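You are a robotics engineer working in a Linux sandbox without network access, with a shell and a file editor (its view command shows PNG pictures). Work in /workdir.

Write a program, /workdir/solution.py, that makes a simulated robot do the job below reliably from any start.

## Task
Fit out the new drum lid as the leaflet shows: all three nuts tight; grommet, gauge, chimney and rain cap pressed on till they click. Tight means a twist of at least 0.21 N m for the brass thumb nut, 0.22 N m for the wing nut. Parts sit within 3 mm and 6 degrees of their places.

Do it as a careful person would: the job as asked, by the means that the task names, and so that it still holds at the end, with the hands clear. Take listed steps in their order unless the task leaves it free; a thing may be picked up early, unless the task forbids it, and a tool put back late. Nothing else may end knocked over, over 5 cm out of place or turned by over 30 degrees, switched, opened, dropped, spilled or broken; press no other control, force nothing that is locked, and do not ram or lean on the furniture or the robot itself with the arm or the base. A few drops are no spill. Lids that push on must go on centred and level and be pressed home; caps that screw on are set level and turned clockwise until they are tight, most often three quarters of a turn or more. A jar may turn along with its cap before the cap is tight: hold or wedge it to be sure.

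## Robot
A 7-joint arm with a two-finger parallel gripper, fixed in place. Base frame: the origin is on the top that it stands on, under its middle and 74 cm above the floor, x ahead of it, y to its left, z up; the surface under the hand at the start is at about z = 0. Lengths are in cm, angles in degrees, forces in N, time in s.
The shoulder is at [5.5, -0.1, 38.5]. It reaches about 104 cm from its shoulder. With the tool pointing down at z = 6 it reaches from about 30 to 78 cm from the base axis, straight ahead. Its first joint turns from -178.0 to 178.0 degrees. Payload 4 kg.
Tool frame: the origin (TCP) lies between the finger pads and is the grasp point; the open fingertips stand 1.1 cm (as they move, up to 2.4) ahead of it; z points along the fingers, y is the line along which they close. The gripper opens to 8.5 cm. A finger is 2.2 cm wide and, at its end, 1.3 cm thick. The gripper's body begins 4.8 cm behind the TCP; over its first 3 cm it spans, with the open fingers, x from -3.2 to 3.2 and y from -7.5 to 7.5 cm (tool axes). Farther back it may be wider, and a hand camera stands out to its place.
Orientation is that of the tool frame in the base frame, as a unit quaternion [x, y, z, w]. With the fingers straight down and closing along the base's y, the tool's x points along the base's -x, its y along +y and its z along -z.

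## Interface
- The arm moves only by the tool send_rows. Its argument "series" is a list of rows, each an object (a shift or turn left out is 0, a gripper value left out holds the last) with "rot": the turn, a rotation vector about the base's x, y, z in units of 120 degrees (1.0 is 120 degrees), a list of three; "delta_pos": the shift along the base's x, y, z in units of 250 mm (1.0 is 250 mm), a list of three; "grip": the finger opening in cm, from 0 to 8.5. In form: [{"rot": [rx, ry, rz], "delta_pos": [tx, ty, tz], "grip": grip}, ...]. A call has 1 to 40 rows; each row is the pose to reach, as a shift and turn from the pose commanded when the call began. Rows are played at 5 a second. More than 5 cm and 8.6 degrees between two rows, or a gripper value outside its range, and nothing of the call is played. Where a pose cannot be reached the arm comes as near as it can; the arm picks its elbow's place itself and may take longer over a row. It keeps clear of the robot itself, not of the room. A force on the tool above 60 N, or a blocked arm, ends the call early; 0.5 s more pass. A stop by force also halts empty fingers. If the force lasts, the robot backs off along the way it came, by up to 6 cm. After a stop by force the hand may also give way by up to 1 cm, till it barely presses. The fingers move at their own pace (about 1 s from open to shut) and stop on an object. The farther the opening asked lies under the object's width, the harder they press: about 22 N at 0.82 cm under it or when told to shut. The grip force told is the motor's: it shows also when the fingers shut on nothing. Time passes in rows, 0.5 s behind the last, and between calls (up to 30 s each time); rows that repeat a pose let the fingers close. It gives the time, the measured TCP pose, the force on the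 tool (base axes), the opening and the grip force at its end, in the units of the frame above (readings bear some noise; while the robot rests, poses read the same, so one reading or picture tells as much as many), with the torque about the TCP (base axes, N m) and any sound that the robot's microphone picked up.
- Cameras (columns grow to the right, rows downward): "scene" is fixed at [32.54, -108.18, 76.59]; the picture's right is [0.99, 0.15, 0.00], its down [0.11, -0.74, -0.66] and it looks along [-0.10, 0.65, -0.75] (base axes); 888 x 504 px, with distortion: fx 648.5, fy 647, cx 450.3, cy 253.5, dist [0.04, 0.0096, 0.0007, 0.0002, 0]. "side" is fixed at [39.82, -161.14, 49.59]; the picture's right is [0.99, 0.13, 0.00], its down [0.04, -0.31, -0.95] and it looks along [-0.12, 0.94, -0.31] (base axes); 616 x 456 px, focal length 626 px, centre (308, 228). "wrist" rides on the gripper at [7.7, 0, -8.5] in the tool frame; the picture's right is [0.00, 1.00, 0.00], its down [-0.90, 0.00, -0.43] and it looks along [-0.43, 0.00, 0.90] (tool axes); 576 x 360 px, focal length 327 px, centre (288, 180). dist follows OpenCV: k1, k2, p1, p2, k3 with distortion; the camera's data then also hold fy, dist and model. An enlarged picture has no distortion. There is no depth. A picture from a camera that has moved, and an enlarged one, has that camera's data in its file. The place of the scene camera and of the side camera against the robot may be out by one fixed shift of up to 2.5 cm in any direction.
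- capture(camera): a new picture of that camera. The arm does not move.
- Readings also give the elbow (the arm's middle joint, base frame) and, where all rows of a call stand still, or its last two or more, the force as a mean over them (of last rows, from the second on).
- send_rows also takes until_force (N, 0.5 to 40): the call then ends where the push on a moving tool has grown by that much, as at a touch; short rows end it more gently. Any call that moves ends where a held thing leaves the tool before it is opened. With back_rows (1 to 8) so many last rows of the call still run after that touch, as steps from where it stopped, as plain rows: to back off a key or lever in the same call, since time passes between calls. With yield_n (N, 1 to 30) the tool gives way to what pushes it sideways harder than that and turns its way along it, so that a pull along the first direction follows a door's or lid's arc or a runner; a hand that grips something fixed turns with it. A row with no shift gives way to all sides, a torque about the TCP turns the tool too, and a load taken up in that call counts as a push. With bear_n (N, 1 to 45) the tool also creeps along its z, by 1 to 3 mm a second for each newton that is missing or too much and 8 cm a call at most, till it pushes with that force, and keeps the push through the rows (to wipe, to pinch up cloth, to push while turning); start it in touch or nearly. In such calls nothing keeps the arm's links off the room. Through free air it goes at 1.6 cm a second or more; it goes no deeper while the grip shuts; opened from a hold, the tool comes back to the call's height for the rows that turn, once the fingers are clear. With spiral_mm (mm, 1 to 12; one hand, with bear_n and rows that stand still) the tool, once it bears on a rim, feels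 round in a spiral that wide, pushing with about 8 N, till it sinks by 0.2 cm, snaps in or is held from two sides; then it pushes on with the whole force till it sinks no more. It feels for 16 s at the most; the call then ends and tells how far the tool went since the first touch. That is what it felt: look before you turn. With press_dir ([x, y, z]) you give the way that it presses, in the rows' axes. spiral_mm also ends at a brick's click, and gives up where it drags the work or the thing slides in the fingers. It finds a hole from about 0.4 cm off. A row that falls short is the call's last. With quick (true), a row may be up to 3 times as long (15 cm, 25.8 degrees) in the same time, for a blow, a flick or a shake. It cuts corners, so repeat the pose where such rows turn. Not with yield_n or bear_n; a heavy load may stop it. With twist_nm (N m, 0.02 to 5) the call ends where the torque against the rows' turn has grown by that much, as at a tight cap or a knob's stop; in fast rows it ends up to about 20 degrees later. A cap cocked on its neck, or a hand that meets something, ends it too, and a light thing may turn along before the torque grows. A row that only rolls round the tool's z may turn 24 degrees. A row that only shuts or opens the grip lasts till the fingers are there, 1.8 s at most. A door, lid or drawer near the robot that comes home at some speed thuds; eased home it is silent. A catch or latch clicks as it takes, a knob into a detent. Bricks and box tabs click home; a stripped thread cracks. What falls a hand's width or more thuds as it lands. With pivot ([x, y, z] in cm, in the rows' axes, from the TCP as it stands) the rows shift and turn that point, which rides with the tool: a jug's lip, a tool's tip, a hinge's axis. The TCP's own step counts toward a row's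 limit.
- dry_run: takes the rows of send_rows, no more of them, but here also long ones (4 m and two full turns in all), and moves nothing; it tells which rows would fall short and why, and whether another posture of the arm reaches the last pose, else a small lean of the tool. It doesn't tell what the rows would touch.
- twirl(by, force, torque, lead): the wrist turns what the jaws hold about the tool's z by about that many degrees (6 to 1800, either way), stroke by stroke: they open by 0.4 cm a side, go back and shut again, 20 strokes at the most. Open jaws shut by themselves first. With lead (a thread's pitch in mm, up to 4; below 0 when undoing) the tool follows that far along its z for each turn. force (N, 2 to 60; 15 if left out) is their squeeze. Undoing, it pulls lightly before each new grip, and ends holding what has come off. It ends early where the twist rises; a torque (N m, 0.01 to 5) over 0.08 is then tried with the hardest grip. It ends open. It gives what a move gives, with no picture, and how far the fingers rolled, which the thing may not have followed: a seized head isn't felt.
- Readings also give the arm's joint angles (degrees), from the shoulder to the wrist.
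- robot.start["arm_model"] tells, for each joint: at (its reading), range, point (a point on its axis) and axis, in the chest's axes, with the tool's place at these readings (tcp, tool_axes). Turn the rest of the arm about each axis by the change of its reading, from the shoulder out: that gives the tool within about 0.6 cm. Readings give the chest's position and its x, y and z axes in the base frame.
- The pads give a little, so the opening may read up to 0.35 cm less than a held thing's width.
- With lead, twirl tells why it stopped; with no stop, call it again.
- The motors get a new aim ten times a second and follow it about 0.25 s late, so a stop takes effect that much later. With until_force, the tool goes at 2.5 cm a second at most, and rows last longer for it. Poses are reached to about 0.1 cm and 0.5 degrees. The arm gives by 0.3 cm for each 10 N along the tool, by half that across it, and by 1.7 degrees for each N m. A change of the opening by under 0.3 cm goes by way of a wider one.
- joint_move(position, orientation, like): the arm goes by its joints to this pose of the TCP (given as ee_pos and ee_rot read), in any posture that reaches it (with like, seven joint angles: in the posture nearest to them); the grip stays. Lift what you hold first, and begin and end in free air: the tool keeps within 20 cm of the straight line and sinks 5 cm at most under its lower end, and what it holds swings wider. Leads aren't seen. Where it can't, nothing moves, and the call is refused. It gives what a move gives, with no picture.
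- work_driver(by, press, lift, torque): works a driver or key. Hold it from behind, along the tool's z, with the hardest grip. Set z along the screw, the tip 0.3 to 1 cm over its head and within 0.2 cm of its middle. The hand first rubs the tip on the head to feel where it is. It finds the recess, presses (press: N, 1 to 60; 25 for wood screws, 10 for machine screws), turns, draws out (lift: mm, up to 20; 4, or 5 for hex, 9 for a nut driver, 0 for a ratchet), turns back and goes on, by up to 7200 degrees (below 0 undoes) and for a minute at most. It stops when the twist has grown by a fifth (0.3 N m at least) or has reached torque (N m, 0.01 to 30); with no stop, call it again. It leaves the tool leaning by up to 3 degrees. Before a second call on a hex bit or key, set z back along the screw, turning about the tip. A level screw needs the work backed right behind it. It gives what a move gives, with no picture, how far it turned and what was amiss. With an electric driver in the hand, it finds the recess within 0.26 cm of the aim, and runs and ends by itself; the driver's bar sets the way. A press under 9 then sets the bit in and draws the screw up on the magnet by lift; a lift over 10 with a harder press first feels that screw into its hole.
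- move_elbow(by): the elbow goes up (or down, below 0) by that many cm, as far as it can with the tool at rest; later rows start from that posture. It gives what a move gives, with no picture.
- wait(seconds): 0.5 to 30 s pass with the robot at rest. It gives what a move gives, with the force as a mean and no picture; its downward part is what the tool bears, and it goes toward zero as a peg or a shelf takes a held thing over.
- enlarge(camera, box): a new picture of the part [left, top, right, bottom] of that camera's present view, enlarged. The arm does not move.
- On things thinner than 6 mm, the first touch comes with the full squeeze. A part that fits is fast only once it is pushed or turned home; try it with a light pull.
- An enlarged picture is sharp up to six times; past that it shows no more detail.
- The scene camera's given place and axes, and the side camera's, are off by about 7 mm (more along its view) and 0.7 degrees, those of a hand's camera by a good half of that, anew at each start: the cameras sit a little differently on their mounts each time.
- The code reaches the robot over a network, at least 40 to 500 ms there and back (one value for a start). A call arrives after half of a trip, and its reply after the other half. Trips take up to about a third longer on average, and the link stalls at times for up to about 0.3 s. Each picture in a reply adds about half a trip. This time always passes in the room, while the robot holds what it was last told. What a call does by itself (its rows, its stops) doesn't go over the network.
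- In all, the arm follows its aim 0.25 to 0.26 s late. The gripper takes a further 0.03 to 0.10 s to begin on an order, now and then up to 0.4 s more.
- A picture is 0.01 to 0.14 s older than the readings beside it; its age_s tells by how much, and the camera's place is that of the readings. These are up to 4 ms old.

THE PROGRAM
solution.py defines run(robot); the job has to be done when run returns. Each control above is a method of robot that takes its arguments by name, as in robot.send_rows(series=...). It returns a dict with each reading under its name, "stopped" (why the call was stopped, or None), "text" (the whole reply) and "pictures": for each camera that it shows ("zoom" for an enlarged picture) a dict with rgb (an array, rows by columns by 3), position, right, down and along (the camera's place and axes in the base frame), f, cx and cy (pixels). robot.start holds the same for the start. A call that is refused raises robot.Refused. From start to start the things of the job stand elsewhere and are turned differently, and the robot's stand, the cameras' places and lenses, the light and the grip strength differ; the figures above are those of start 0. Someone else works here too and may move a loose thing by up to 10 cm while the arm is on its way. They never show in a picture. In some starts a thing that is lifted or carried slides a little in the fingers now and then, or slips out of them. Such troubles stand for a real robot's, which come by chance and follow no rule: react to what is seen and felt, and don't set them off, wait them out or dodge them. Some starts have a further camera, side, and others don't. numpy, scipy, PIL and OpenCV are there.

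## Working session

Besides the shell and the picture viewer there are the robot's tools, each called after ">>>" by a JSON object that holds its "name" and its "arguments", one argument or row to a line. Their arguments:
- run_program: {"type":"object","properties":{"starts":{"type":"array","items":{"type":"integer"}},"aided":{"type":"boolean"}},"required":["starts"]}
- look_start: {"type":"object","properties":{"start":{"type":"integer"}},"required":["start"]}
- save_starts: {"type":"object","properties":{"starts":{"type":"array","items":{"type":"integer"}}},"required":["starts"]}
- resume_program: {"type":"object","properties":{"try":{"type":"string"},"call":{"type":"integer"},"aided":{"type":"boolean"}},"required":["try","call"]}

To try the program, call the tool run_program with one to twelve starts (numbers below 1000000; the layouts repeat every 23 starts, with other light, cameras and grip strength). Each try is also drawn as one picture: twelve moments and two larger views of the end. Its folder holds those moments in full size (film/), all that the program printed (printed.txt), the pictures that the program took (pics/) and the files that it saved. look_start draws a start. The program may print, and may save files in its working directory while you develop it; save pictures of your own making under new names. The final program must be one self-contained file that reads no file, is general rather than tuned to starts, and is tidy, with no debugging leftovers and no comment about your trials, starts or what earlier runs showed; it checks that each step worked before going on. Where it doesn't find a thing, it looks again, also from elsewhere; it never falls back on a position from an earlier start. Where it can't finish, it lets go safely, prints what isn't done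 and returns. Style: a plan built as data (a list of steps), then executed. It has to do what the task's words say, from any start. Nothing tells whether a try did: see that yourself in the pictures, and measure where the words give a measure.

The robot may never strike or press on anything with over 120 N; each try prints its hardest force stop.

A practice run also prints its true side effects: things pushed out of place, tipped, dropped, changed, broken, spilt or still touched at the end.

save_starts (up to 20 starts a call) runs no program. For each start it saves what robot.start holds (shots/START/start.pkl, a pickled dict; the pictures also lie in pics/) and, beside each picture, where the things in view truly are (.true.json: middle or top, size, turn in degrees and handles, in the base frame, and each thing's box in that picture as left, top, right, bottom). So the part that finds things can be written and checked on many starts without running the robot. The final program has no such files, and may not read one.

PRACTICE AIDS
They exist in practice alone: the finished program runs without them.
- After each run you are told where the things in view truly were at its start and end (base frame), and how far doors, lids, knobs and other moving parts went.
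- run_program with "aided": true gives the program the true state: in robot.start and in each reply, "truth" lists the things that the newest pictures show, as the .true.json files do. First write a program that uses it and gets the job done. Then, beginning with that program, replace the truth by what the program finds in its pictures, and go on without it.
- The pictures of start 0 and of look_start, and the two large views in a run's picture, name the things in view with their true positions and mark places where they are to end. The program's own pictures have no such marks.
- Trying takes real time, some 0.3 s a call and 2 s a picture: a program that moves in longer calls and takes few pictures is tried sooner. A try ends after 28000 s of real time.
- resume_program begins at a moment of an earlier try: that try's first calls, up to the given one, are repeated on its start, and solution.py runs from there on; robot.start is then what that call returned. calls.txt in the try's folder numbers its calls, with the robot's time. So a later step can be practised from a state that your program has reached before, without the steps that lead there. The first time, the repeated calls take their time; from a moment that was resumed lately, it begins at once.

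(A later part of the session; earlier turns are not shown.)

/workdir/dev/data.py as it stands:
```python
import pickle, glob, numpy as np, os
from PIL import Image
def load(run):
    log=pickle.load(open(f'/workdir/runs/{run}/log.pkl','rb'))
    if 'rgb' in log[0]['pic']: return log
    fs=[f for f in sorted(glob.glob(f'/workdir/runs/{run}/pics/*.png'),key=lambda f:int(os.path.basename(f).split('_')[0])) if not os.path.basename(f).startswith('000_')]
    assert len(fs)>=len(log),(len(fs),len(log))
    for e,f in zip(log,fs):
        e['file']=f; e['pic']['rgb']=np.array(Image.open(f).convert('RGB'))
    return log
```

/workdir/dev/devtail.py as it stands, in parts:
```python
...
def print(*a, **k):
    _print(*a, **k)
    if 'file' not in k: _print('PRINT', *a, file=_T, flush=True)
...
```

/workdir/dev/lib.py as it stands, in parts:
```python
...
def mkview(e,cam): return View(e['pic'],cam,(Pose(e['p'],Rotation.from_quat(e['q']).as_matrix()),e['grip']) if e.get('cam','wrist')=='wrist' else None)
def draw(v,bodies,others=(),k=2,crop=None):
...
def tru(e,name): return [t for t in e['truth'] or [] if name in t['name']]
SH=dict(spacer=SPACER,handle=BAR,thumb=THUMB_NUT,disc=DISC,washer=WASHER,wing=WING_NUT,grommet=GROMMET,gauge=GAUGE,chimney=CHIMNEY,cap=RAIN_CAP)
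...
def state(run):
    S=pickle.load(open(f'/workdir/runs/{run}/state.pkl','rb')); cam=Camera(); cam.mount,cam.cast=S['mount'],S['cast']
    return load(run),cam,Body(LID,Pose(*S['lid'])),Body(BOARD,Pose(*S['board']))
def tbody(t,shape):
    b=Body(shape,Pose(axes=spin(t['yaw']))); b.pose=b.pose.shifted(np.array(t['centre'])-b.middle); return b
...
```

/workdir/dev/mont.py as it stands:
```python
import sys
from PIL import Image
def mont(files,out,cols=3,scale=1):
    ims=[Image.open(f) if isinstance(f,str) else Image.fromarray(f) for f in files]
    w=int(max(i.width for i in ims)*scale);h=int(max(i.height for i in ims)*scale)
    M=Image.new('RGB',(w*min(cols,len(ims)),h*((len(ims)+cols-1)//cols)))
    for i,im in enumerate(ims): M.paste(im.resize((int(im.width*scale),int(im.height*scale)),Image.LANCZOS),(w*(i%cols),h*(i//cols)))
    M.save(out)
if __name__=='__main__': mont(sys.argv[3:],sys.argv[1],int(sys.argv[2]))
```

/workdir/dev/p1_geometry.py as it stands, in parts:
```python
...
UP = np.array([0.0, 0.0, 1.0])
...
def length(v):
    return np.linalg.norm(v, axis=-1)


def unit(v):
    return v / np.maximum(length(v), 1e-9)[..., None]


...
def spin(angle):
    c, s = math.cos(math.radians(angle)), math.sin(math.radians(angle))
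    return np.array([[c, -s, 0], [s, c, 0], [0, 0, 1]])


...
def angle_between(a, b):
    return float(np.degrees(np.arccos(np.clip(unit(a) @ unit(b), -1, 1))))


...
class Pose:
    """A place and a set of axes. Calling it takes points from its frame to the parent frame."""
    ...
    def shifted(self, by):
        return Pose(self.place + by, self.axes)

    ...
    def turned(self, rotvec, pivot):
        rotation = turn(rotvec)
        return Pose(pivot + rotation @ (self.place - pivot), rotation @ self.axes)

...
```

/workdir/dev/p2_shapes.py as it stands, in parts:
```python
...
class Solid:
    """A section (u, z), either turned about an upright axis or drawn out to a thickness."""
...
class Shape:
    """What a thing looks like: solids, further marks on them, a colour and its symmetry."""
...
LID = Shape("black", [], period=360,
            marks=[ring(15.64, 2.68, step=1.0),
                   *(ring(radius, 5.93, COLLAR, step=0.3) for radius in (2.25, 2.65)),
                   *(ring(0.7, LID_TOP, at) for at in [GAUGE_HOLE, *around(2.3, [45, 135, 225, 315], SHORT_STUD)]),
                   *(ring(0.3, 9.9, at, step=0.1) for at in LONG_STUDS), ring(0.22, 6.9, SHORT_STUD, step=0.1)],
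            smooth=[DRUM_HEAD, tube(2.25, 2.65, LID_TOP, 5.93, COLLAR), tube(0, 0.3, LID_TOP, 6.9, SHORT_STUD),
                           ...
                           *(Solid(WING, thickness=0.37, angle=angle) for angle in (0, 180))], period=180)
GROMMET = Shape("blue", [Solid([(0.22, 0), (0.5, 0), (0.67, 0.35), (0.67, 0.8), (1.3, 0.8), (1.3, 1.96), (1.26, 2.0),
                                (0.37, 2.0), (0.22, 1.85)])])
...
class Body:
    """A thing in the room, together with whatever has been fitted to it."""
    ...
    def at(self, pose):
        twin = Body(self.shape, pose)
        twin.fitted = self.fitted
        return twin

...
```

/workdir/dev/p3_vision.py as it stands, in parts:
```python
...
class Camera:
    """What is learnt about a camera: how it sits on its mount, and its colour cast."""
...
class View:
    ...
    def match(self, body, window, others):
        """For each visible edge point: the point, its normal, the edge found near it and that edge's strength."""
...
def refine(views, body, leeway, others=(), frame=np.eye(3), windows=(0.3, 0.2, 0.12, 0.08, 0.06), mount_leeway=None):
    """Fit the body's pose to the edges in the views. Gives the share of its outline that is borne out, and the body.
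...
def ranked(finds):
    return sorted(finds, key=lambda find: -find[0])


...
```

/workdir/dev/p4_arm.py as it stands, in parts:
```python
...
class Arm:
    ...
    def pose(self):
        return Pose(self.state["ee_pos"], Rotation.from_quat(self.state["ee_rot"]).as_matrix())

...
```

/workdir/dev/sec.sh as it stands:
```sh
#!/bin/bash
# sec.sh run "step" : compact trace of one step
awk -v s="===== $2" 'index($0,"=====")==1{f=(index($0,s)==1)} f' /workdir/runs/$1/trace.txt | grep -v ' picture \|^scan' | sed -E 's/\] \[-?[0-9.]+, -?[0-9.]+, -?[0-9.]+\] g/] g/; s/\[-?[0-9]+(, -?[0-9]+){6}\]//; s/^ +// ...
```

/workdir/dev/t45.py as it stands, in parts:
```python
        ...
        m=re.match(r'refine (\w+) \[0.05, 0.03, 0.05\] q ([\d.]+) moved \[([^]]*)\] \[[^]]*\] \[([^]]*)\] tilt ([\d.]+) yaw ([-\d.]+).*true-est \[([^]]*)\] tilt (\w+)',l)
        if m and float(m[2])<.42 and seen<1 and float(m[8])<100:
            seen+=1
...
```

```bash
cd /workdir/dev; export OMP_NUM_THREADS=1; cat > t47.py <<'E'
from lib import *
ims=[]
for run in ('023_start69','023_start70','023_start75'):
    L,cam,lid,board=state(run)
    k=[i for i,e in enumerate(L) if e['tag']=='grommet' and e['cam']=='wrist' and tru(e,'grommet')]
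    for i in k[:8]:
        e=L[i]; t=tru(e,'grommet')[0]; v=mkview(e,cam)
        print(run,i,t['centre'],t.get('size'),t.get('tilt'),e['grip'],v.focal)
    for i in [k[0],k[2],k[3],k[-1]]:
        e=L[i]; t=tru(e,'grommet')[0]; v=mkview(e,cam); b=tbody(t,GROMMET)
        ims.append(draw(v,[b],[],k=3,crop=2.0))
mont(ims,'/tmp/a.png',4,1)
E
python3 t47.py
```

```text
023_start69 91 [48.1, -60.8, 2.4] [2.6, 2.6, 2.0] 0 8.53 [1279. 1279.]
023_start69 92 [48.1, -60.8, 2.4] [2.6, 2.6, 2.0] 0 8.53 [1279. 1279.]
023_start69 93 [48.1, -60.8, 2.4] [2.6, 2.6, 2.0] 0 4.04 [1050.6 1050.6]
023_start69 94 [23.4, -30.7, 8.0] [2.6, 2.6, 2.0] 0 2.6 [744.1 744.1]
023_start69 95 [23.4, -30.7, 8.0] [2.6, 2.6, 2.0] 0 2.6 [326.9 326.9]
023_start69 96 [23.6, -30.7, 4.7] [2.6, 2.6, 2.0] 0 8.5 [1279. 1279.]
023_start69 97 [23.6, -30.7, 4.7] [2.6, 2.6, 2.0] 0 8.5 [1280.7 1280.7]
023_start69 98 [23.6, -30.7, 4.7] [2.6, 2.6, 2.0] 0 8.5 [326.9 326.9]
023_start70 82 [48.1, -60.8, 2.4] [2.6, 2.6, 2.0] 0 8.48 [1335.2 1335.2]
023_start70 83 [48.1, -60.8, 2.4] [2.6, 2.6, 2.0] 0 8.48 [1335.2 1335.2]
023_start70 84 [48.1, -60.8, 2.4] [2.6, 2.6, 2.0] 0 4.04 [1222.5 1222.5]
023_start70 85 [23.5, -32.2, 7.9] [2.6, 2.6, 2.0] 0 2.6 [795.1 795.1]
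023_start70 86 [23.5, -32.2, 7.9] [2.6, 2.6, 2.0] 0 2.6 [326.9 326.9]
023_start70 87 [23.3, -32.5, 8.2] [2.6, 2.6, 2.0] 1 2.6 [811.5 811.5]
023_start70 88 [23.3, -32.5, 8.2] [2.6, 2.6, 2.0] 1 2.6 [326.9 326.9]
023_start70 89 [23.3, -32.4, 8.1] [2.6, 2.6, 2.0] 0 2.6 [811.5 811.5]
023_start75 73 [48.1, -60.8, 2.4] [2.6, 2.6, 2.0] 0 8.46 [1222.5 1222.5]
023_start75 74 [48.1, -60.8, 2.4] [2.6, 2.6, 2.0] 0 8.46 [1225.7 1225.7]
023_start75 75 [48.1, -60.8, 2.4] [2.6, 2.6, 2.0] 0 4.02 [1060.1 1060.1]
023_start75 76 [23.9, -32.5, 8.0] [2.6, 2.6, 2.0] 1 2.52 [717.5 717.5]
023_start75 77 [23.9, -32.5, 8.0] [2.6, 2.6, 2.0] 1 2.52 [326.9 326.9]
023_start75 78 [24.1, -32.5, 4.7] [2.6, 2.6, 2.0] 0 8.52 [1238.6 1238.6]
023_start75 79 [24.1, -32.5, 4.7] [2.6, 2.6, 2.0] 0 8.52 [1225.7 1225.7]
023_start75 80 [24.1, -32.5, 4.7] [2.6, 2.6, 2.0] 0 8.52 [326.9 326.9]
```

View /tmp/a.png

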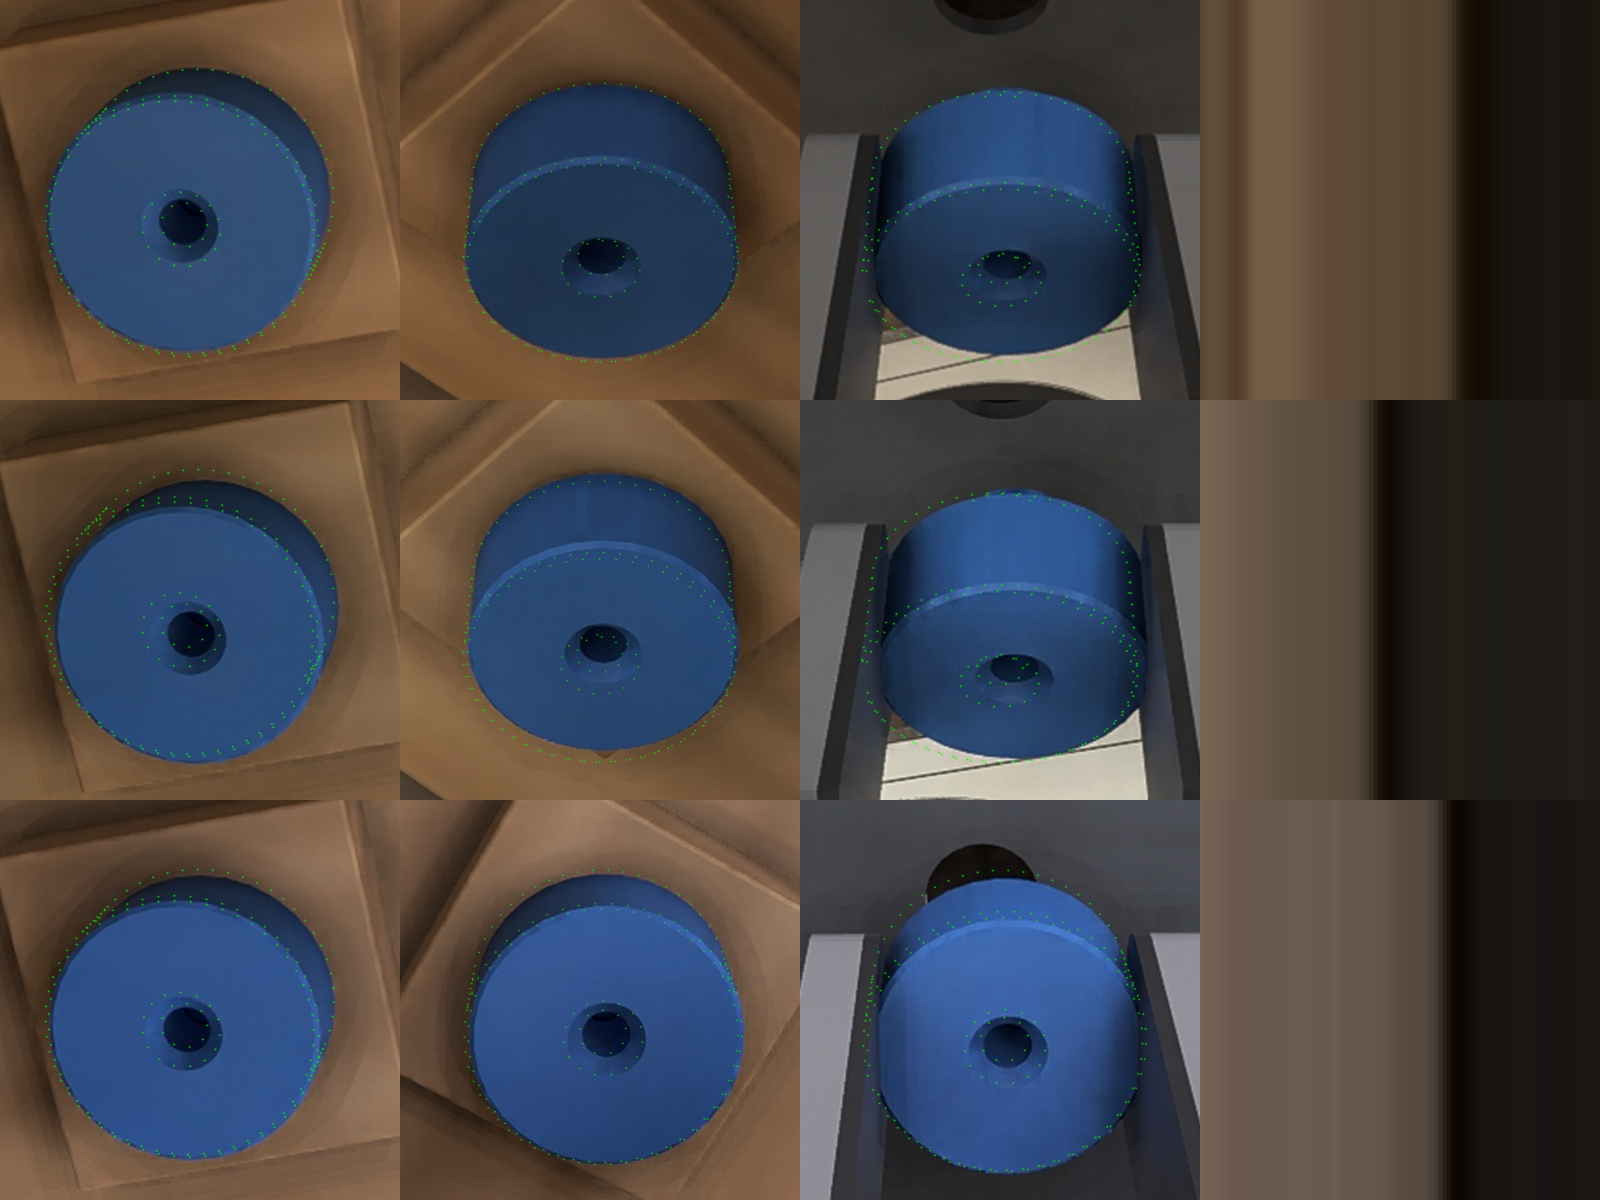

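```bash
cd /workdir/dev; export OMP_NUM_THREADS=1; cat > t48.py <<'E'
from lib import *
sets=[]
for run in ('023_start69','023_start70','023_start75','023_start71','023_start72','023_start77','023_start80'):
    L,cam,lid,board=state(run)
    k=[i for i,e in enumerate(L) if e['tag']=='grommet' and e['cam']=='wrist' and tru(e,'grommet')]
    t=tru(L[k[0]],'grommet')[0]
    sets.append(([mkview(L[i],cam) for i in k[:3]],t))
def shape(r=1.3,rl=None,low=.8,bev=.04,bore=.22,lead=.15,bl=0):
    rl=rl or r
    sec=[(bore,0),(0.5,0),(0.67,0.35),(0.67,low)]+([(rl-bl,low),(rl,low+bl)] if bl else [(rl,low)])+[(r,2-bev),(r-bev,2.0),(bore+lead,2.0),(bore,2-lead)]
    return Shape('blue',[Solid(sec)])
def ev(**k):
    S=shape(**k); Q=[];D=[]
    for views,t in sets:
        b=tbody(t,S); q,f=refine(views,b,[.3,.3,.3,0,0,0]); Q.append(q); D.append(f.middle-b.middle)
    print(k,np.round(np.mean(Q),3),np.round(Q,2),np.mean(D,axis=0))
ev()
for r in (1.26,1.28,1.29,1.31): ev(r=r)
for low in (.7,.75,.85,.9): ev(low=low)
for bev in (.02,.06,.08): ev(bev=bev)
for bl in (.04,.06): ev(bl=bl)
for bore in (.2,.24): ev(bore=bore)
for lead in (.12,.18): ev(lead=lead)
E
python3 t48.py; sed -i 's/float(m\[2\])<.42 and seen<1/(m[1]=="grommet" or float(m[2])<.5) and seen<1/' t45.py; python3 t45.py
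```

```text
{} 0.76 [0.8  0.77 0.79 0.74 0.73 0.7  0.79] [ 0.01  0.01 -0.06]
{'r': 1.26} 0.589 [0.58 0.61 0.63 0.58 0.56 0.6  0.57] [ 0.   -0.   -0.01]
{'r': 1.28} 0.725 [0.72 0.76 0.77 0.67 0.72 0.7  0.73] [ 0.01  0.   -0.04]
{'r': 1.29} 0.774 [0.8  0.81 0.81 0.72 0.76 0.72 0.79] [ 0.01  0.01 -0.06]
{'r': 1.31} 0.701 [0.74 0.7  0.72 0.7  0.66 0.66 0.72] [ 0.    0.02 -0.07]
{'low': 0.7} 0.723 [0.76 0.73 0.74 0.71 0.7  0.67 0.75] [ 0.01  0.01 -0.06]
{'low': 0.75} 0.743 [0.78 0.75 0.76 0.72 0.72 0.69 0.77] [ 0.01  0.01 -0.06]
{'low': 0.85} 0.78 [0.83 0.8  0.8  0.74 0.76 0.72 0.81] [ 0.01  0.01 -0.06]
{'low': 0.9} 0.779 [0.82 0.8  0.8  0.74 0.77 0.72 0.81] [ 0.01  0.01 -0.07]
{'bev': 0.02} 0.756 [0.78 0.78 0.79 0.73 0.74 0.69 0.78] [ 0.01  0.01 -0.09]
{'bev': 0.06} 0.748 [0.79 0.77 0.78 0.7  0.73 0.69 0.77] [ 0.01  0.01 -0.05]
{'bev': 0.08} 0.676 [0.71 0.71 0.7  0.64 0.66 0.63 0.69] [ 0.01  0.01 -0.03]
{'bl': 0.04} 0.762 [0.8  0.78 0.78 0.72 0.74 0.72 0.79] [ 0.01  0.01 -0.07]
{'bl': 0.06} 0.757 [0.79 0.78 0.77 0.73 0.74 0.71 0.79] [ 0.01  0.01 -0.07]
{'bore': 0.2} 0.74 [0.78 0.75 0.76 0.72 0.72 0.69 0.76] [ 0.01  0.01 -0.06]
{'bore': 0.24} 0.734 [0.78 0.75 0.75 0.72 0.7  0.69 0.76] [ 0.01  0.02 -0.06]
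{'lead': 0.12} 0.741 [0.78 0.75 0.76 0.72 0.72 0.69 0.76] [ 0.01  0.01 -0.07]
{'lead': 0.18} 0.722 [0.76 0.73 0.74 0.7  0.69 0.67 0.75] [ 0.01  0.02 -0.06]
022_start46 spacer q 0.50 err 0.12 | rival 0.61 err 0.13 t0 | true tilt 0 
022_start46 grommet q 0.68 err 0.16 | rival 0.71 err 0.25 t0 | true tilt 1 
022_start47 grommet q 0.52 err 0.02 | rival 0.77 err 0.26 t1 | true tilt 2 RIVAL
022_start47 gauge q 0.32 err 1.04 | rival 0.63 err 0.05 t26 | true tilt 28 RIVAL
022_start48 disc q 0.32 err 0.28 | rival 0.65 err 0.21 t3 | true tilt 3 RIVAL
022_start48 grommet q 0.56 err 0.09 | rival 0.57 err 0.19 t0 | true tilt 1 
022_start49 spacer q 0.51 err 0.12 | rival 0.71 err 0.07 t0 | true tilt 1 RIVAL
022_start49 grommet q 0.58 err 0.14 | rival 0.60 err 0.15 t1 | true tilt 1 
022_start49 cap q 0.58 err 0.05 | rival 0.72 err 0.10 t1 | true tilt 0 
022_start50 grommet q 0.73 err 0.12 | rival 0.85 err 0.18 t0 | true tilt 1 
022_start51 grommet q 0.64 err 0.10 | rival 0.80 err 0.19 t0 | true tilt 0 RIVAL
022_start52 washer q 0.34 err 0.20 | rival 0.64 err 0.10 t1 | true tilt 1 RIVAL
022_start52 wing q 0.35 err 0.14 | rival 0.41 err 1.14 t21 | true tilt 1 
022_start52 grommet q 0.77 err 0.20 | rival 0.80 err 0.24 t1 | true tilt 0 
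022_start53 spacer q 0.50 err 0.08 | rival 0.77 err 0.15 t1 | true tilt 1 RIVAL
022_start53 grommet q 0.71 err 0.21 | rival 0.78 err 0.35 t2 | true tilt 3 
022_start53 gauge q 0.35 err 0.16 | rival 0.74 err 0.19 t2 | true tilt 2 RIVAL
022_start54 grommet q 0.71 err 0.05 | rival 0.75 err 0.13 t0 | true tilt 0 
022_start55 cap q 0.66 err 0.09 | rival 0.75 err 0.10 t1 | true tilt 1 
022_start57 washer q 0.20 err 0.61 | rival 0.45 err 0.73 t15 | true tilt 0 RIVAL
022_start57 grommet q 0.63 err 0.15 | rival 0.74 err 0.22 t1 | true tilt 1 
022_start73 grommet q 0.74 err 0.20 | rival 0.75 err 0.26 t1 | true tilt 0 
023_start69 grommet q 0.78 err 0.16 | rival 0.82 err 0.23 t0 | true tilt 0 
023_start70 grommet q 0.58 err 0.17 | rival 0.83 err 0.25 t0 | true tilt 0 RIVAL
023_start71 disc q 0.40 err 0.17 | rival 0.69 err 0.23 t0 | true tilt 1 RIVAL
023_start71 grommet q 0.55 err 0.10 | rival 0.72 err 0.18 t1 | true tilt 0 RIVAL
023_start72 grommet q 0.70 err 0.09 | rival 0.76 err 0.27 t2 | true tilt 1 
023_start74 grommet q 0.24 err 0.18 | rival 0.60 err 0.43 t7 | true tilt 2 RIVAL
023_start75 grommet q 0.73 err 0.17 | rival 0.77 err 0.27 t1 | true tilt 1 
023_start76 thumb q 0.25 err 0.06 | rival 0.51 err 0.84 t3 | true tilt 3 RIVAL
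023_start77 grommet q 0.57 err 0.08 | rival 0.83 err 0.33 t2 | true tilt 2 RIVAL
023_start78 thumb q 0.43 err 0.03 | rival 0.61 err 0.97 t10 | true tilt 0 RIVAL
023_start80 grommet q 0.56 err 0.03 | rival 0.80 err 0.26 t0 | true tilt 0 RIVAL
```

```bash
cd /workdir/dev; export OMP_NUM_THREADS=1; ./sec.sh 023_start74 grommet 260 | cut -c1-260 | head -70
```

```text
===== grommet call 565
566 send 18 [44.35, -63.18, 14.01] F [0.39, -0.31, 0.02] g 8.54 0.1   
568 send 7 [51.51, -58.09, 14.07] F [0.2, 0.18, 0.04] g 8.54 0.0   
recognise grommet q 0.78 [ 48.07 -60.8    1.33] tilt 0.0 yaw 0.0 | true-est [ 0.03 -0.    0.07] tilt 0 yaw -45.0 [0.4s]
best square lean 12 slants 12/12 w 2.60 hand [0.11 0.39 3.31] cost 1.12 pick [ 70.2   11.19  60.4  -59.26] place [  37.01   43.73   17.5  -132.78] target [ 24.55 -32.27   3.69] tilt 0 yaw -34 [0.4s]
570 send 12 [48.19, -60.46, 7.64] F [0.1, 0.1, 0.4] g 4.06 0.0   
refine grommet [0.1, 0.1, 0.1] q 0.84 moved [ 0.    0.1  -0.09] [0. 0. 0.] [ 48.08 -60.7    1.24] tilt 0.0 yaw 0.0 | true-est [ 0.02 -0.1   0.16] tilt 0 yaw -45.0
refine grommet [0.2, 0.2, 0.2] q 0.68 moved [-0.01  0.03  0.  ] [0. 0. 0.] [ 48.06 -60.77   1.33] tilt 0.0 yaw 0.0 | true-est [ 0.04 -0.03  0.07] tilt 0 yaw -45.0
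572 send 2 [48.19, -60.45, 7.63] F [-0.6, -0.3, -0.4] g 4.06 0.0   
573 send 7 until=5.0 [48.15, -60.34, 5.27] F [-1.1, -1.2, -0.7] g 4.04 0.1   
574 send 6 until=2.5 [48.16, -60.35, 4.69] F [0.0, 0.8, 0.7] g 4.04 0.1   
575 send 2 [48.15, -60.41, 4.79] F [-0.11, -0.17, 0.84] g 2.45 38.6   
576 send 7 until=8.0 [48.13, -60.49, 7.72] F [-0.2, 0.3, -0.3] g 2.45 38.6   
577 send 16 [24.81, -31.94, 10.46] F [-0.47, 0.01, -0.12] g 2.45 38.8   
refine grommet [0.05, 0.03, 0.05] q 0.24 moved [-0.03 -0.02 -0.  ] [-0.02 -0.02 -0.  ] [ 24.45 -32.23   7.1 ] tilt 0.2 yaw -34.3 | true-est [ 0.15  0.13 -0.  ] tilt 2 yaw -69.0
check_hold held [-0.63  0.04  2.86] [ 24.8  -31.88   7.53] tilt 18.6 yaw -34.4 | true-est [ 0.05 -0.01 -0.38] tilt 2 yaw -69.0 [1.1s]
refine new drum lid [0.4, 0.4, 0] q 0.67 moved [0.02 0.22 0.  ] [0.   0.   0.12] [ 14.9  -32.45  -0.01] tilt 0.0 yaw -49.2 | true-est [-0.   -0.15  0.06] tilt 0 yaw -49.0
580 send 4 [25.33, -31.3, 7.8] F [-0.9, 0.1, -0.2] g 2.45 39.1   row 4: the arm was blocked (forearm on s
PRINT grommet: the arm was stopped: stopped in row 4: the arm was blocked (forearm on something outside); the commanded pose is now the measured one; trying again
581 send 1 [25.36, -31.32, 9.73] F [-0.1, 0.4, 0.2] g 2.45 39.0   
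582 send 16 [48.24, -60.35, 7.79] F [0.14, -0.32, -0.84] g 2.45 38.6   
583 send 8 until=4.0 [48.13, -60.31, 5.12] F [-0.3, 0.1, 0.2] g 2.45 38.9   
584 send 16 until=2.5 [48.11, -60.37, 4.93] F [-0.4, 0.4, 0.4] g 2.45 38.6   row 6: FORCE by as much as was asked; th
585 send 2 [48.12, -60.37, 4.93] F [-0.38, 0.1, -0.12] g 3.94 0.0   
586 send 3 [48.38, -59.91, 6.9] F [0.7, 0.8, -0.7] g 3.94 0.1   
587 send 1 [48.05, -60.09, 9.49] F [-0.5, 0.1, -0.9] g 3.94 0.0   
588 send 12 [51.57, -57.99, 14.76] F [0.2, 0.23, -0.19] g 8.52 0.1   
590 send 7 [44.25, -63.0, 14.6] F [-0.21, -0.17, 0.19] g 8.52 0.0   
recognise grommet q 0.90 [ 48.03 -60.57   1.29] tilt 0.0 yaw 0.3 | true-est [ 0.07 -0.03  0.11] tilt 0 yaw -38.0 [0.4s]
best square lean 12 slants 12/12 w 2.60 hand [-0.41  0.    3.31] cost 1.91 pick [  70.52   11.7    62.39 -115.24] place [ 37.42  40.1   18.74 -45.81] target [ 24.57 -32.03   3.69] tilt 0 yaw 26 [0.3s]
592 send 24 [47.59, -60.55, 9.57] F [0.4, 0.2, 1.5] g 4.03 0.0   
refine grommet [0.1, 0.1, 0.1] q 0.84 moved [ 0.12  0.06 -0.03] [0. 0. 0.] [ 48.15 -60.52   1.27] tilt 0.0 yaw 0.3 | true-est [-0.05 -0.08  0.13] tilt 0 yaw -38.0
refine grommet [0.2, 0.2, 0.2] q 0.66 moved [ 0.01 -0.    0.05] [0. 0. 0.] [ 48.04 -60.58   1.34] tilt 0.0 yaw 0.3 | true-est [ 0.06 -0.02  0.06] tilt 0 yaw -38.0
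594 send 2 [47.72, -60.55, 9.54] F [0.8, -0.8, 0.7] g 4.03 0.1   
595 send 10 until=5.0 [47.65, -60.56, 5.23] F [0.9, -0.5, 0.1] g 4.03 0.1   
596 send 6 until=2.5 [47.67, -60.59, 4.68] F [-0.4, -0.7, 0.4] g 4.03 0.0   
597 send 2 [47.6, -60.6, 4.76] F [-0.09, -0.59, 1.6] g 2.57 39.3   
598 send 11 until=8.0 [47.65, -60.59, 9.27] F [-0.1, 0.0, -0.5] g 2.57 38.4   
599 send 16 [24.08, -32.22, 10.32] F [-0.34, 0.27, -0.11] g 2.57 38.6   
refine grommet [0.05, 0.03, 0.05] q 0.69 moved [ 0.04  0.08 -0.03] [-0.45  0.67 -0.  ] [ 24.45 -32.     6.95] tilt 1.0 yaw 25.4 | true-est [ 0.03 -0.01  0.05] tilt 0 yaw -13.0
check_hold held [0.27 0.05 3.39] [ 24.45 -32.     6.95] tilt 1.0 yaw 25.4 | true-est [ 0.03 -0.01  0.05] tilt 0 yaw -13.0 [1.1s]
refine new drum lid [0.4, 0.4, 0] q 0.63 moved [-0.03 -0.    0.  ] [0.   0.   0.16] [ 14.87 -32.45  -0.01] tilt 0.0 yaw -49.1 | true-est [ 0.03 -0.15  0.06] tilt 0 yaw -49.0
602 send 4 [24.13, -32.35, 8.2] F [-0.9, -0.2, -0.8] g 2.57 38.1   
603 send 2 [24.12, -32.39, 8.16] F [-0.5, 0.5, -0.5] g 2.57 38.5   
604 send 2 [24.16, -32.28, 8.13] F [0.5, -0.5, 0.1] g 2.57 38.8   
605 send 13 until=4.0 [24.12, -32.31, 7.07] F [-0.8, -1.3, -2.6] g 2.57 39.1  snap row 13: FORCE by as much as was asked; t
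sink left 0.01 of 0.80 [0.0s]
606 send 2 [24.13, -32.3, 7.18] F [-0.16, -0.17, -0.36] g 4.07 0.1   
607 send 3 [23.64, -32.45, 9.12] F [-0.4, -0.5, 0.0] g 4.04 0.0   
608 send 1 [23.62, -32.48, 10.31] F [0.0, 0.3, -1.3] g 4.04 0.0   
609 send 20 [21.19, -35.03, 16.25] F [0.11, -0.02, 0.03] g 8.51 0.1   
611 send 7 [28.6, -30.35, 16.4] F [0.02, 0.27, 0.05] g 8.51 0.1   
recognise grommet q 0.83 [ 24.55 -32.05   3.64] tilt 0.0 yaw 25.7 | true-est [-0.05 -0.05  0.06] tilt 0 yaw -12.0 [0.5s]
613 send 8 [28.19, -28.87, 28.79] F [-0.28, -0.03, 0.31] g 8.51 0.1   
615 send 7 [19.86, -33.64, 28.98] F [0.04, -0.16, -0.01] g 8.51 0.0   
pin_down grommet 0.13 [ 18.6 -37.    9. ] t0; 0.13 [ 18.6 -37.    9. ] t0; 0.00 [ 24.6 -32.    4.7] t0; | true-est [ 5.91  4.86 -4.31] tilt 0 yaw -12.0 [2.6s]
pin_down grommet 0.01 [ 18.3 -36.7   6.6] t141; 0.01 [ 18.3 -36.7   6.9] t145; 0.00 [ 24.6 -32.    4.7] t0; | true-est [ 6.24  4.57 -1.93] tilt 0 yaw -12.0 [2.3s]
617 send 8 [21.2, -34.93, 16.96] F [-0.02, -0.19, -0.18] g 8.51 0.0   
619 send 7 [29.04, -30.47, 16.98] F [0.31, -0.02, 0.09] g 8.51 0.1   
recognise grommet q 0.78 [ 24.54 -32.05   3.61] tilt 0.0 yaw -49.1 | true-est [-0.04 -0.05  0.09] tilt 0 yaw -12.0 [0.5s]
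621 send 1 [28.94, -30.48, 17.2] F [-0.3, 0.1, -0.6] g 8.51 0.1   
622 send 10 [20.39, -31.07, 34.67] F [-0.45, 0.14, 0.55] g 8.51 0.0   
624 send 8 [9.56, -33.97, 34.81] F [-0.22, -0.15, -0.18] g 8.51 0.0   
pin_down grommet 0.06 [ 10.5 -27.8   8.3] t32; 0.05 [ 10.7 -28.1   8.2] t0; 0.05 [ 10.7 -28.1   8.2] t0; | true-est [14.04 -4.32 -3.6 ] tilt 0 yaw -12.0 [3.8s]
pin_down grommet 0.14 [ 11.3 -28.3   9.2] t0; 0.05 [  8.6 -37.8   5.6] t180; 0.01 [ 10.3 -27.2   7.1] t37; | true-est [13.23 -3.85 -4.49] tilt 0 yaw -12.0 [2.6s]
626 send 10 [22.08, -47.21, 30.28] F [-0.04, -0.32, 0.13] g 8.51 0.1   
628 send 7 [32.01, -42.41, 30.41] F [0.32, 0.05, -0.01] g 8.51 0.1   
pin_down grommet 0.17 [ 35.9 -48.9   1.3] t22; 0.00 [ 24.6 -32.1   4.7] t0; 0.00 [ 24.6 -32.1   4.7] t0; | true-est [-11.37  16.83   3.42] tilt 0 yaw -12.0 [2.6s]
pin_down grommet 0.00 [ 24.6 -32.1   4.7] t0; 0.00 [ 24.6 -32.1   4.7] t0; 0.00 [ 24.6 -32.1   4.7] t0; | true-est [-0.11 -0.03 -0.01] tilt 0 yaw -12.0 [2.7s]
630 send 9 [44.13, -53.87, 31.3] F [0.27, 0.0, 0.41] g 8.51 0.0   
```

```bash
cd /workdir/dev; export OMP_NUM_THREADS=1; sed -i 's/(0.67, 0.8), (1.3, 0.8), (1.3, 1.96), (1.26, 2.0),/(0.67, 0.85), (1.29, 0.85), (1.29, 1.96), (1.25, 2.0),/' p2_shapes.py; grep -n "GROMMET = " -A2 p2_shapes.py; cat > t49.py <<'E'
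from lib import *
import re,glob,os
def vec(s): return np.array(s.split(),float)
D=[]
for f in sorted(glob.glob('/workdir/runs/02[23]_start*/trace.txt')):
    run=f.split('/')[3]; L=None; fresh=False; cur=None
    for l in open(f):
        if l.startswith('best'): fresh=True
        m=re.match(r'\s+\d+ picture (\d+) zoom',l)
        if m: pic=int(m[1])
        m=re.match(r'refine (\w+) \[0.05, 0.03, 0.05\] q ([\d.]+) moved \[([^]]*)\] \[[^]]*\] \[([^]]*)\] tilt ([\d.]+) yaw ([-\d.]+).*true-est \[([^]]*)\] tilt (\w+)',l)
        if m and fresh and float(m[8])<100 and float(m[5])<3:
            fresh=False
            if L is None: L,cam,lid,board=state(run)
            e=Body(SH[m[1]],Pose(vec(m[4])-vec(m[3]),spin(float(m[6])))); true=e.middle+vec(m[3])+vec(m[7])
            ent=dict(L[pic]); ent['pic']=dict(ent['pic']); ent['pic']['rgb']=cv2.imencode('.png',np.asarray(ent['pic']['rgb'],np.uint8))[1]
            cur=dict(run=run,key=m[1],e=ent,mount=cam.mount,cast=cam.cast,lid=(lid.pose.place,lid.pose.axes),exp=(e.pose.place,e.pose.axes),true=true,tilt=float(m[8]))
        m=re.match(r'refine new drum lid \[0.4.*true-est \[([^]]*)\]',l)
        if m and cur: cur['liderr']=vec(m[1]); D.append(cur); cur=None
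pickle.dump(D,open('/tmp/holds.pkl','wb')); print(len(D))
E
python3 t49.py
cat > t50.py <<'E'
from lib import *
D=pickle.load(open('/tmp/holds.pkl','rb')); out=[]
for d in D[int(sys.argv[1])::2]:
    cam=Camera(); cam.mount,cam.cast=d['mount'].copy(),d['cast']; d['e']['pic']['rgb']=cv2.imdecode(d['e']['pic']['rgb'],1)
    v=mkview(d['e'],cam); tool=v.hand[0]; lid=Body(LID,Pose(*d['lid'])); e=Body(SH[d['key']],Pose(*d['exp']))
    q,b=refine([v],e,[0.05,0.03,0.05,0.3,0.7,0.3],[lid],tool.axes,(.15,.1,.06))
    q2,b2=refine([v],e,[0.15,0.05,0.15,0.3,0.7,0.3],[lid],tool.axes)
    R=[(a,dr,*refine([v],e.at(e.pose.turned(tool.axes[:,1]*a,tool(UP*1.5)).shifted(-UP*dr)),[0.3,0.05,0.3,0.5,6,0.5],[lid],tool.axes)) for a in (0,-8,8,-18,18) for dr in (0,.35,.7,1.1)]
    k=lambda b:(b.pose.place,b.pose.axes)
    out.append(dict(run=d['run'],key=d['key'],eye=v.pose.place,true=d['true'],tilt=d['tilt'],liderr=d['liderr'],exp=d['exp'],a=(q,k(b)),b=(q2,k(b2)),R=[(r[2],k(r[3])) for r in R]))
pickle.dump(out,open(f'/tmp/holds_out{sys.argv[1]}.pkl','wb'))
E
time (python3 t50.py 0 & python3 t50.py 1; wait)
```

```text
151:GROMMET = Shape("blue", [Solid([(0.22, 0), (0.5, 0), (0.67, 0.35), (0.67, 0.85), (1.29, 0.85), (1.29, 1.96), (1.25, 2.0),
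152-                                (0.37, 2.0), (0.22, 1.85)])])
153-GAUGE = Shape("steel", [Solid([(0, 0), (0.18, 0.5), (0.18, 4.2), (0.45, 4.2), (0.45, 4.9), (2.3, 4.9), (2.3, 6.02),
213
real	1m59.214s
user	3m54.712s
sys	0m0.917s
```

```bash
cd /workdir/dev; export OMP_NUM_THREADS=1; cat > t51.py <<'E'
from lib import *
D=sum((pickle.load(open(f'/tmp/holds_out{k}.pkl','rb')) for k in (0,1)),[])
def B(d,p): return Body(SH[d['key']],Pose(*p))
def deray(d,b,lim):
    e=B(d,d['exp']); ray=unit(b.middle-d['eye']); return b.at(b.pose.shifted(-ray*np.clip((b.middle-e.middle)@ray,-lim,lim)))
def rule(d,first='a',ratio=1.25,top=1,lim=0,pen=0,add=0):
    q,p=d[first]; e=B(d,d['exp']); r,o=ranked([(r-pen*angle_between(B(d,o).pose.axes[:,2],e.pose.axes[:,2]),o) for r,o in d['R']])[0]
    return deray(d,B(d,o if r>ratio*q+add and q<top else p),lim)
def ev(name,f,show=False):
    E=[];T=[];Z=[]
    for d in D:
        b=f(d); err=d['true']-b.middle-d['liderr']; E.append(length(err[:2])); Z.append(abs(err[2])); T.append(abs(b.pose.tilt-d['tilt']))
        if show and (E[-1]>.22 or T[-1]>4): print('   ',d['run'],d['key'],err,f"tilt {b.pose.tilt:.0f}/{d['tilt']:.0f} q {d['a'][0]:.2f} {d['b'][0]:.2f} {max(r for r,_ in d['R']):.2f}")
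    E=np.array(E);T=np.array(T)
    print(name,'xy mean %.3f p90 %.3f >.2: %d >.3: %d'%(E.mean(),np.percentile(E,90),(E>.2).sum(),(E>.3).sum()),'z %.3f'%np.mean(Z),'tilt %.2f >4: %d'%(T.mean(),(T>4).sum()))
    return E
ev('exp',lambda d:B(d,d['exp']),True)
ev('now',rule,True)
for first in 'ab':
  for lim in (0,.3):
    for ratio,top,pen,add in ((1.25,1,0,0),(1.25,.45,0,0),(1.25,.45,0.005,0),(1,1,0.005,.2),(9,1,0,0)):
        ev(f'{first} lim {lim} {ratio} {top} {pen} {add}',lambda d:rule(d,first,ratio,top,lim,pen,add))
ev('x',lambda d:rule(d,'b',1,1,.3,.005,.15),True)
E
python3 t51.py
```

```text
    022_start47 gauge [ 8.55 -8.29  0.26] tilt 0/28 q 0.32 0.31 0.63
    022_start47 gauge [ 7.49 -9.48  0.5 ] tilt 0/42 q 0.29 0.32 0.38
    022_start51 thumb [-0.21 -0.21 -0.11] tilt 0/0 q 0.61 0.75 0.73
    022_start52 washer [ 0.18 -0.38 -0.1 ] tilt 0/1 q 0.34 0.61 0.64
    022_start54 grommet [-0.77  0.66 -0.13] tilt 0/0 q 0.73 0.74 0.74
    022_start55 cap [-0.22 -0.13 -0.06] tilt 0/1 q 0.66 0.75 0.75
    022_start73 thumb [-0.29 -0.11 -0.03] tilt 0/0 q 0.67 0.67 0.66
    023_start69 thumb [ 0.3   0.19 -0.04] tilt 0/1 q 0.71 0.74 0.75
    023_start71 washer [ 0.   -0.23  0.07] tilt 0/0 q 0.63 0.81 0.81
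    023_start74 grommet [ 0.12  0.26 -0.06] tilt 0/2 q 0.29 0.40 0.77
    023_start76 thumb [-0.31 -0.11 -0.26] tilt 0/1 q 0.42 0.41 0.68
    023_start78 thumb [ 0.42  0.13 -0.05] tilt 0/1 q 0.67 0.73 0.75
    023_start78 thumb [0.43 0.06 0.03] tilt 0/1 q 0.72 0.70 0.73
    022_start47 gauge [10.01 -6.19  1.23] tilt 0/68 q 0.20 0.22 0.27
    022_start48 grommet [ 0.24  0.03 -0.06] tilt 0/1 q 0.59 0.70 0.71
    022_start49 cap [-0.26  0.03 -0.08] tilt 0/0 q 0.58 0.72 0.72
    022_start54 wing [-0.36  0.36 -0.  ] tilt 0/0 q 0.67 0.67 0.67
    023_start70 washer [-0.21 -0.1   0.08] tilt 0/1 q 0.81 0.81 0.82
    023_start71 disc [-0.02 -0.24  0.04] tilt 0/1 q 0.40 0.69 0.69
    023_start74 grommet [ 0.04  0.22 -0.04] tilt 0/0 q 0.79 0.84 0.85
    023_start76 thumb [ 0.23 -0.1  -0.13] tilt 0/0 q 0.39 0.70 0.70
    023_start76 thumb [-0.26 -0.19 -0.08] tilt 0/0 q 0.41 0.50 0.66
    023_start78 thumb [-0.09 -0.21 -0.08] tilt 0/0 q 0.43 0.47 0.61
    023_start78 thumb [ 0.36 -0.04 -0.02] tilt 0/0 q 0.68 0.69 0.75
exp xy mean 0.289 p90 0.230 >.2: 31 >.3: 13 z 0.076 tilt 1.13 >4: 3
    022_start47 gauge [ 8.06 -7.39 -0.07] tilt 26/28 q 0.32 0.31 0.63
    022_start47 gauge [ 7.57 -9.23  0.72] tilt 9/42 q 0.29 0.32 0.38
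    022_start51 thumb [-0.22 -0.18 -0.05] tilt 1/0 q 0.61 0.75 0.73
    022_start52 washer [ 0.13 -0.21 -0.01] tilt 1/1 q 0.34 0.61 0.64
    022_start54 grommet [-0.81  0.65 -0.06] tilt 0/0 q 0.73 0.74 0.74
    022_start57 washer [-0.04 -0.41  0.58] tilt 15/0 q 0.20 0.20 0.45
    022_start73 thumb [-0.27 -0.11 -0.03] tilt 1/0 q 0.67 0.67 0.66
    023_start69 thumb [ 0.3   0.16 -0.03] tilt 0/1 q 0.71 0.74 0.75
    023_start76 thumb [-0.85 -0.42  0.32] tilt 3/3 q 0.25 0.24 0.51
    023_start76 thumb [-0.33 -0.13 -0.02] tilt 1/1 q 0.42 0.41 0.68
    023_start78 thumb [ 0.4   0.15 -0.01] tilt 1/1 q 0.67 0.73 0.75
    023_start78 thumb [0.42 0.06 0.05] tilt 0/1 q 0.72 0.70 0.73
    022_start47 gauge [ 9.21 -6.62  1.6 ] tilt 20/68 q 0.20 0.22 0.27
    022_start48 disc [-0.09 -0.2   0.03] tilt 3/3 q 0.32 0.32 0.65
    022_start54 wing [-0.38  0.33 -0.04] tilt 0/0 q 0.67 0.67 0.67
    023_start70 washer [-0.21 -0.17  0.02] tilt 0/1 q 0.81 0.81 0.82
    023_start76 thumb [ 0.35 -0.06 -0.03] tilt 0/0 q 0.39 0.70 0.70
    023_start78 thumb [0.22 0.03 0.01] tilt 2/0 q 0.56 0.71 0.73
    023_start78 thumb [-0.78 -0.61  0.45] tilt 10/0 q 0.43 0.47 0.61
    023_start78 thumb [ 0.31 -0.02 -0.01] tilt 1/0 q 0.68 0.69 0.75
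now xy mean 0.275 p90 0.194 >.2: 21 >.3: 14 z 0.074 tilt 0.98 >4: 4
a lim 0 1.25 1 0 0 xy mean 0.275 p90 0.194 >.2: 21 >.3: 14 z 0.074 tilt 0.98 >4: 4
a lim 0 1.25 0.45 0 0 xy mean 0.276 p90 0.194 >.2: 21 >.3: 14 z 0.074 tilt 0.99 >4: 4
a lim 0 1.25 0.45 0.005 0 xy mean 0.279 p90 0.194 >.2: 21 >.3: 14 z 0.073 tilt 1.12 >4: 4
a lim 0 1 1 0.005 0.2 xy mean 0.278 p90 0.187 >.2: 20 >.3: 12 z 0.069 tilt 1.13 >4: 3
a lim 0 9 1 0 0 xy mean 0.275 p90 0.185 >.2: 19 >.3: 12 z 0.073 tilt 1.17 >4: 3
a lim 0.3 1.25 1 0 0 xy mean 0.272 p90 0.219 >.2: 23 >.3: 15 z 0.068 tilt 0.98 >4: 4
a lim 0.3 1.25 0.45 0 0 xy mean 0.273 p90 0.220 >.2: 24 >.3: 15 z 0.068 tilt 0.99 >4: 4
a lim 0.3 1.25 0.45 0.005 0 xy mean 0.275 p90 0.220 >.2: 24 >.3: 15 z 0.067 tilt 1.12 >4: 4
a lim 0.3 1 1 0.005 0.2 xy mean 0.276 p90 0.212 >.2: 23 >.3: 14 z 0.065 tilt 1.13 >4: 3
a lim 0.3 9 1 0 0 xy mean 0.275 p90 0.212 >.2: 23 >.3: 13 z 0.067 tilt 1.17 >4: 3
b lim 0 1.25 1 0 0 xy mean 0.278 p90 0.202 >.2: 22 >.3: 10 z 0.089 tilt 1.09 >4: 4
b lim 0 1.25 0.45 0 0 xy mean 0.275 p90 0.198 >.2: 21 >.3: 9 z 0.087 tilt 1.06 >4: 3
b lim 0 1.25 0.45 0.005 0 xy mean 0.275 p90 0.198 >.2: 21 >.3: 9 z 0.087 tilt 1.06 >4: 3
b lim 0 1 1 0.005 0.2 xy mean 0.279 p90 0.198 >.2: 21 >.3: 8 z 0.088 tilt 1.10 >4: 3
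b lim 0 9 1 0 0 xy mean 0.276 p90 0.196 >.2: 20 >.3: 7 z 0.091 tilt 1.13 >4: 3
b lim 0.3 1.25 1 0 0 xy mean 0.274 p90 0.214 >.2: 24 >.3: 15 z 0.065 tilt 1.09 >4: 4
b lim 0.3 1.25 0.45 0 0 xy mean 0.272 p90 0.208 >.2: 23 >.3: 13 z 0.063 tilt 1.06 >4: 3
b lim 0.3 1.25 0.45 0.005 0 xy mean 0.272 p90 0.208 >.2: 23 >.3: 13 z 0.063 tilt 1.06 >4: 3
b lim 0.3 1 1 0.005 0.2 xy mean 0.275 p90 0.208 >.2: 23 >.3: 13 z 0.064 tilt 1.10 >4: 3
b lim 0.3 9 1 0 0 xy mean 0.274 p90 0.203 >.2: 22 >.3: 12 z 0.065 tilt 1.13 >4: 3
    022_start47 gauge [ 8.14 -7.52  0.19] tilt 26/28 q 0.32 0.31 0.63
    022_start47 gauge [ 7.46 -9.53  0.4 ] tilt 0/42 q 0.29 0.32 0.38
    022_start51 thumb [-0.23 -0.15 -0.02] tilt 0/0 q 0.61 0.75 0.73
    022_start52 washer [ 0.2  -0.34  0.03] tilt 1/1 q 0.34 0.61 0.64
    022_start54 grommet [-0.82  0.64 -0.1 ] tilt 0/0 q 0.73 0.74 0.74
    022_start55 cap [-0.21 -0.13  0.02] tilt 1/1 q 0.66 0.75 0.75
    022_start57 washer [ 0.01 -0.27  0.39] tilt 15/0 q 0.20 0.20 0.45
    022_start73 thumb [-0.29 -0.12 -0.03] tilt 1/0 q 0.67 0.67 0.66
    023_start69 thumb [ 0.28  0.22 -0.02] tilt 1/1 q 0.71 0.74 0.75
    023_start76 thumb [-0.58 -0.3   0.26] tilt 3/3 q 0.25 0.24 0.51
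    023_start76 thumb [-0.29 -0.11 -0.02] tilt 1/1 q 0.42 0.41 0.68
    023_start78 thumb [0.4  0.17 0.02] tilt 1/1 q 0.67 0.73 0.75
    023_start78 thumb [0.42 0.08 0.04] tilt 1/1 q 0.72 0.70 0.73
    022_start47 gauge [10.01 -6.15  1.22] tilt 0/68 q 0.20 0.22 0.27
    022_start54 wing [-0.38  0.33 -0.03] tilt 0/0 q 0.67 0.67 0.67
    023_start70 washer [-0.22 -0.18  0.03] tilt 0/1 q 0.81 0.81 0.82
    023_start76 thumb [ 0.23 -0.11 -0.03] tilt 0/0 q 0.39 0.70 0.70
    023_start76 thumb [-0.27 -0.14  0.02] tilt 1/0 q 0.41 0.50 0.66
    023_start78 thumb [-0.05 -0.23  0.04] tilt 1/0 q 0.43 0.47 0.61
    023_start78 thumb [ 0.3  -0.05  0.01] tilt 1/0 q 0.68 0.69 0.75
x xy mean 0.272 p90 0.214 >.2: 24 >.3: 14 z 0.063 tilt 1.05 >4: 3
```

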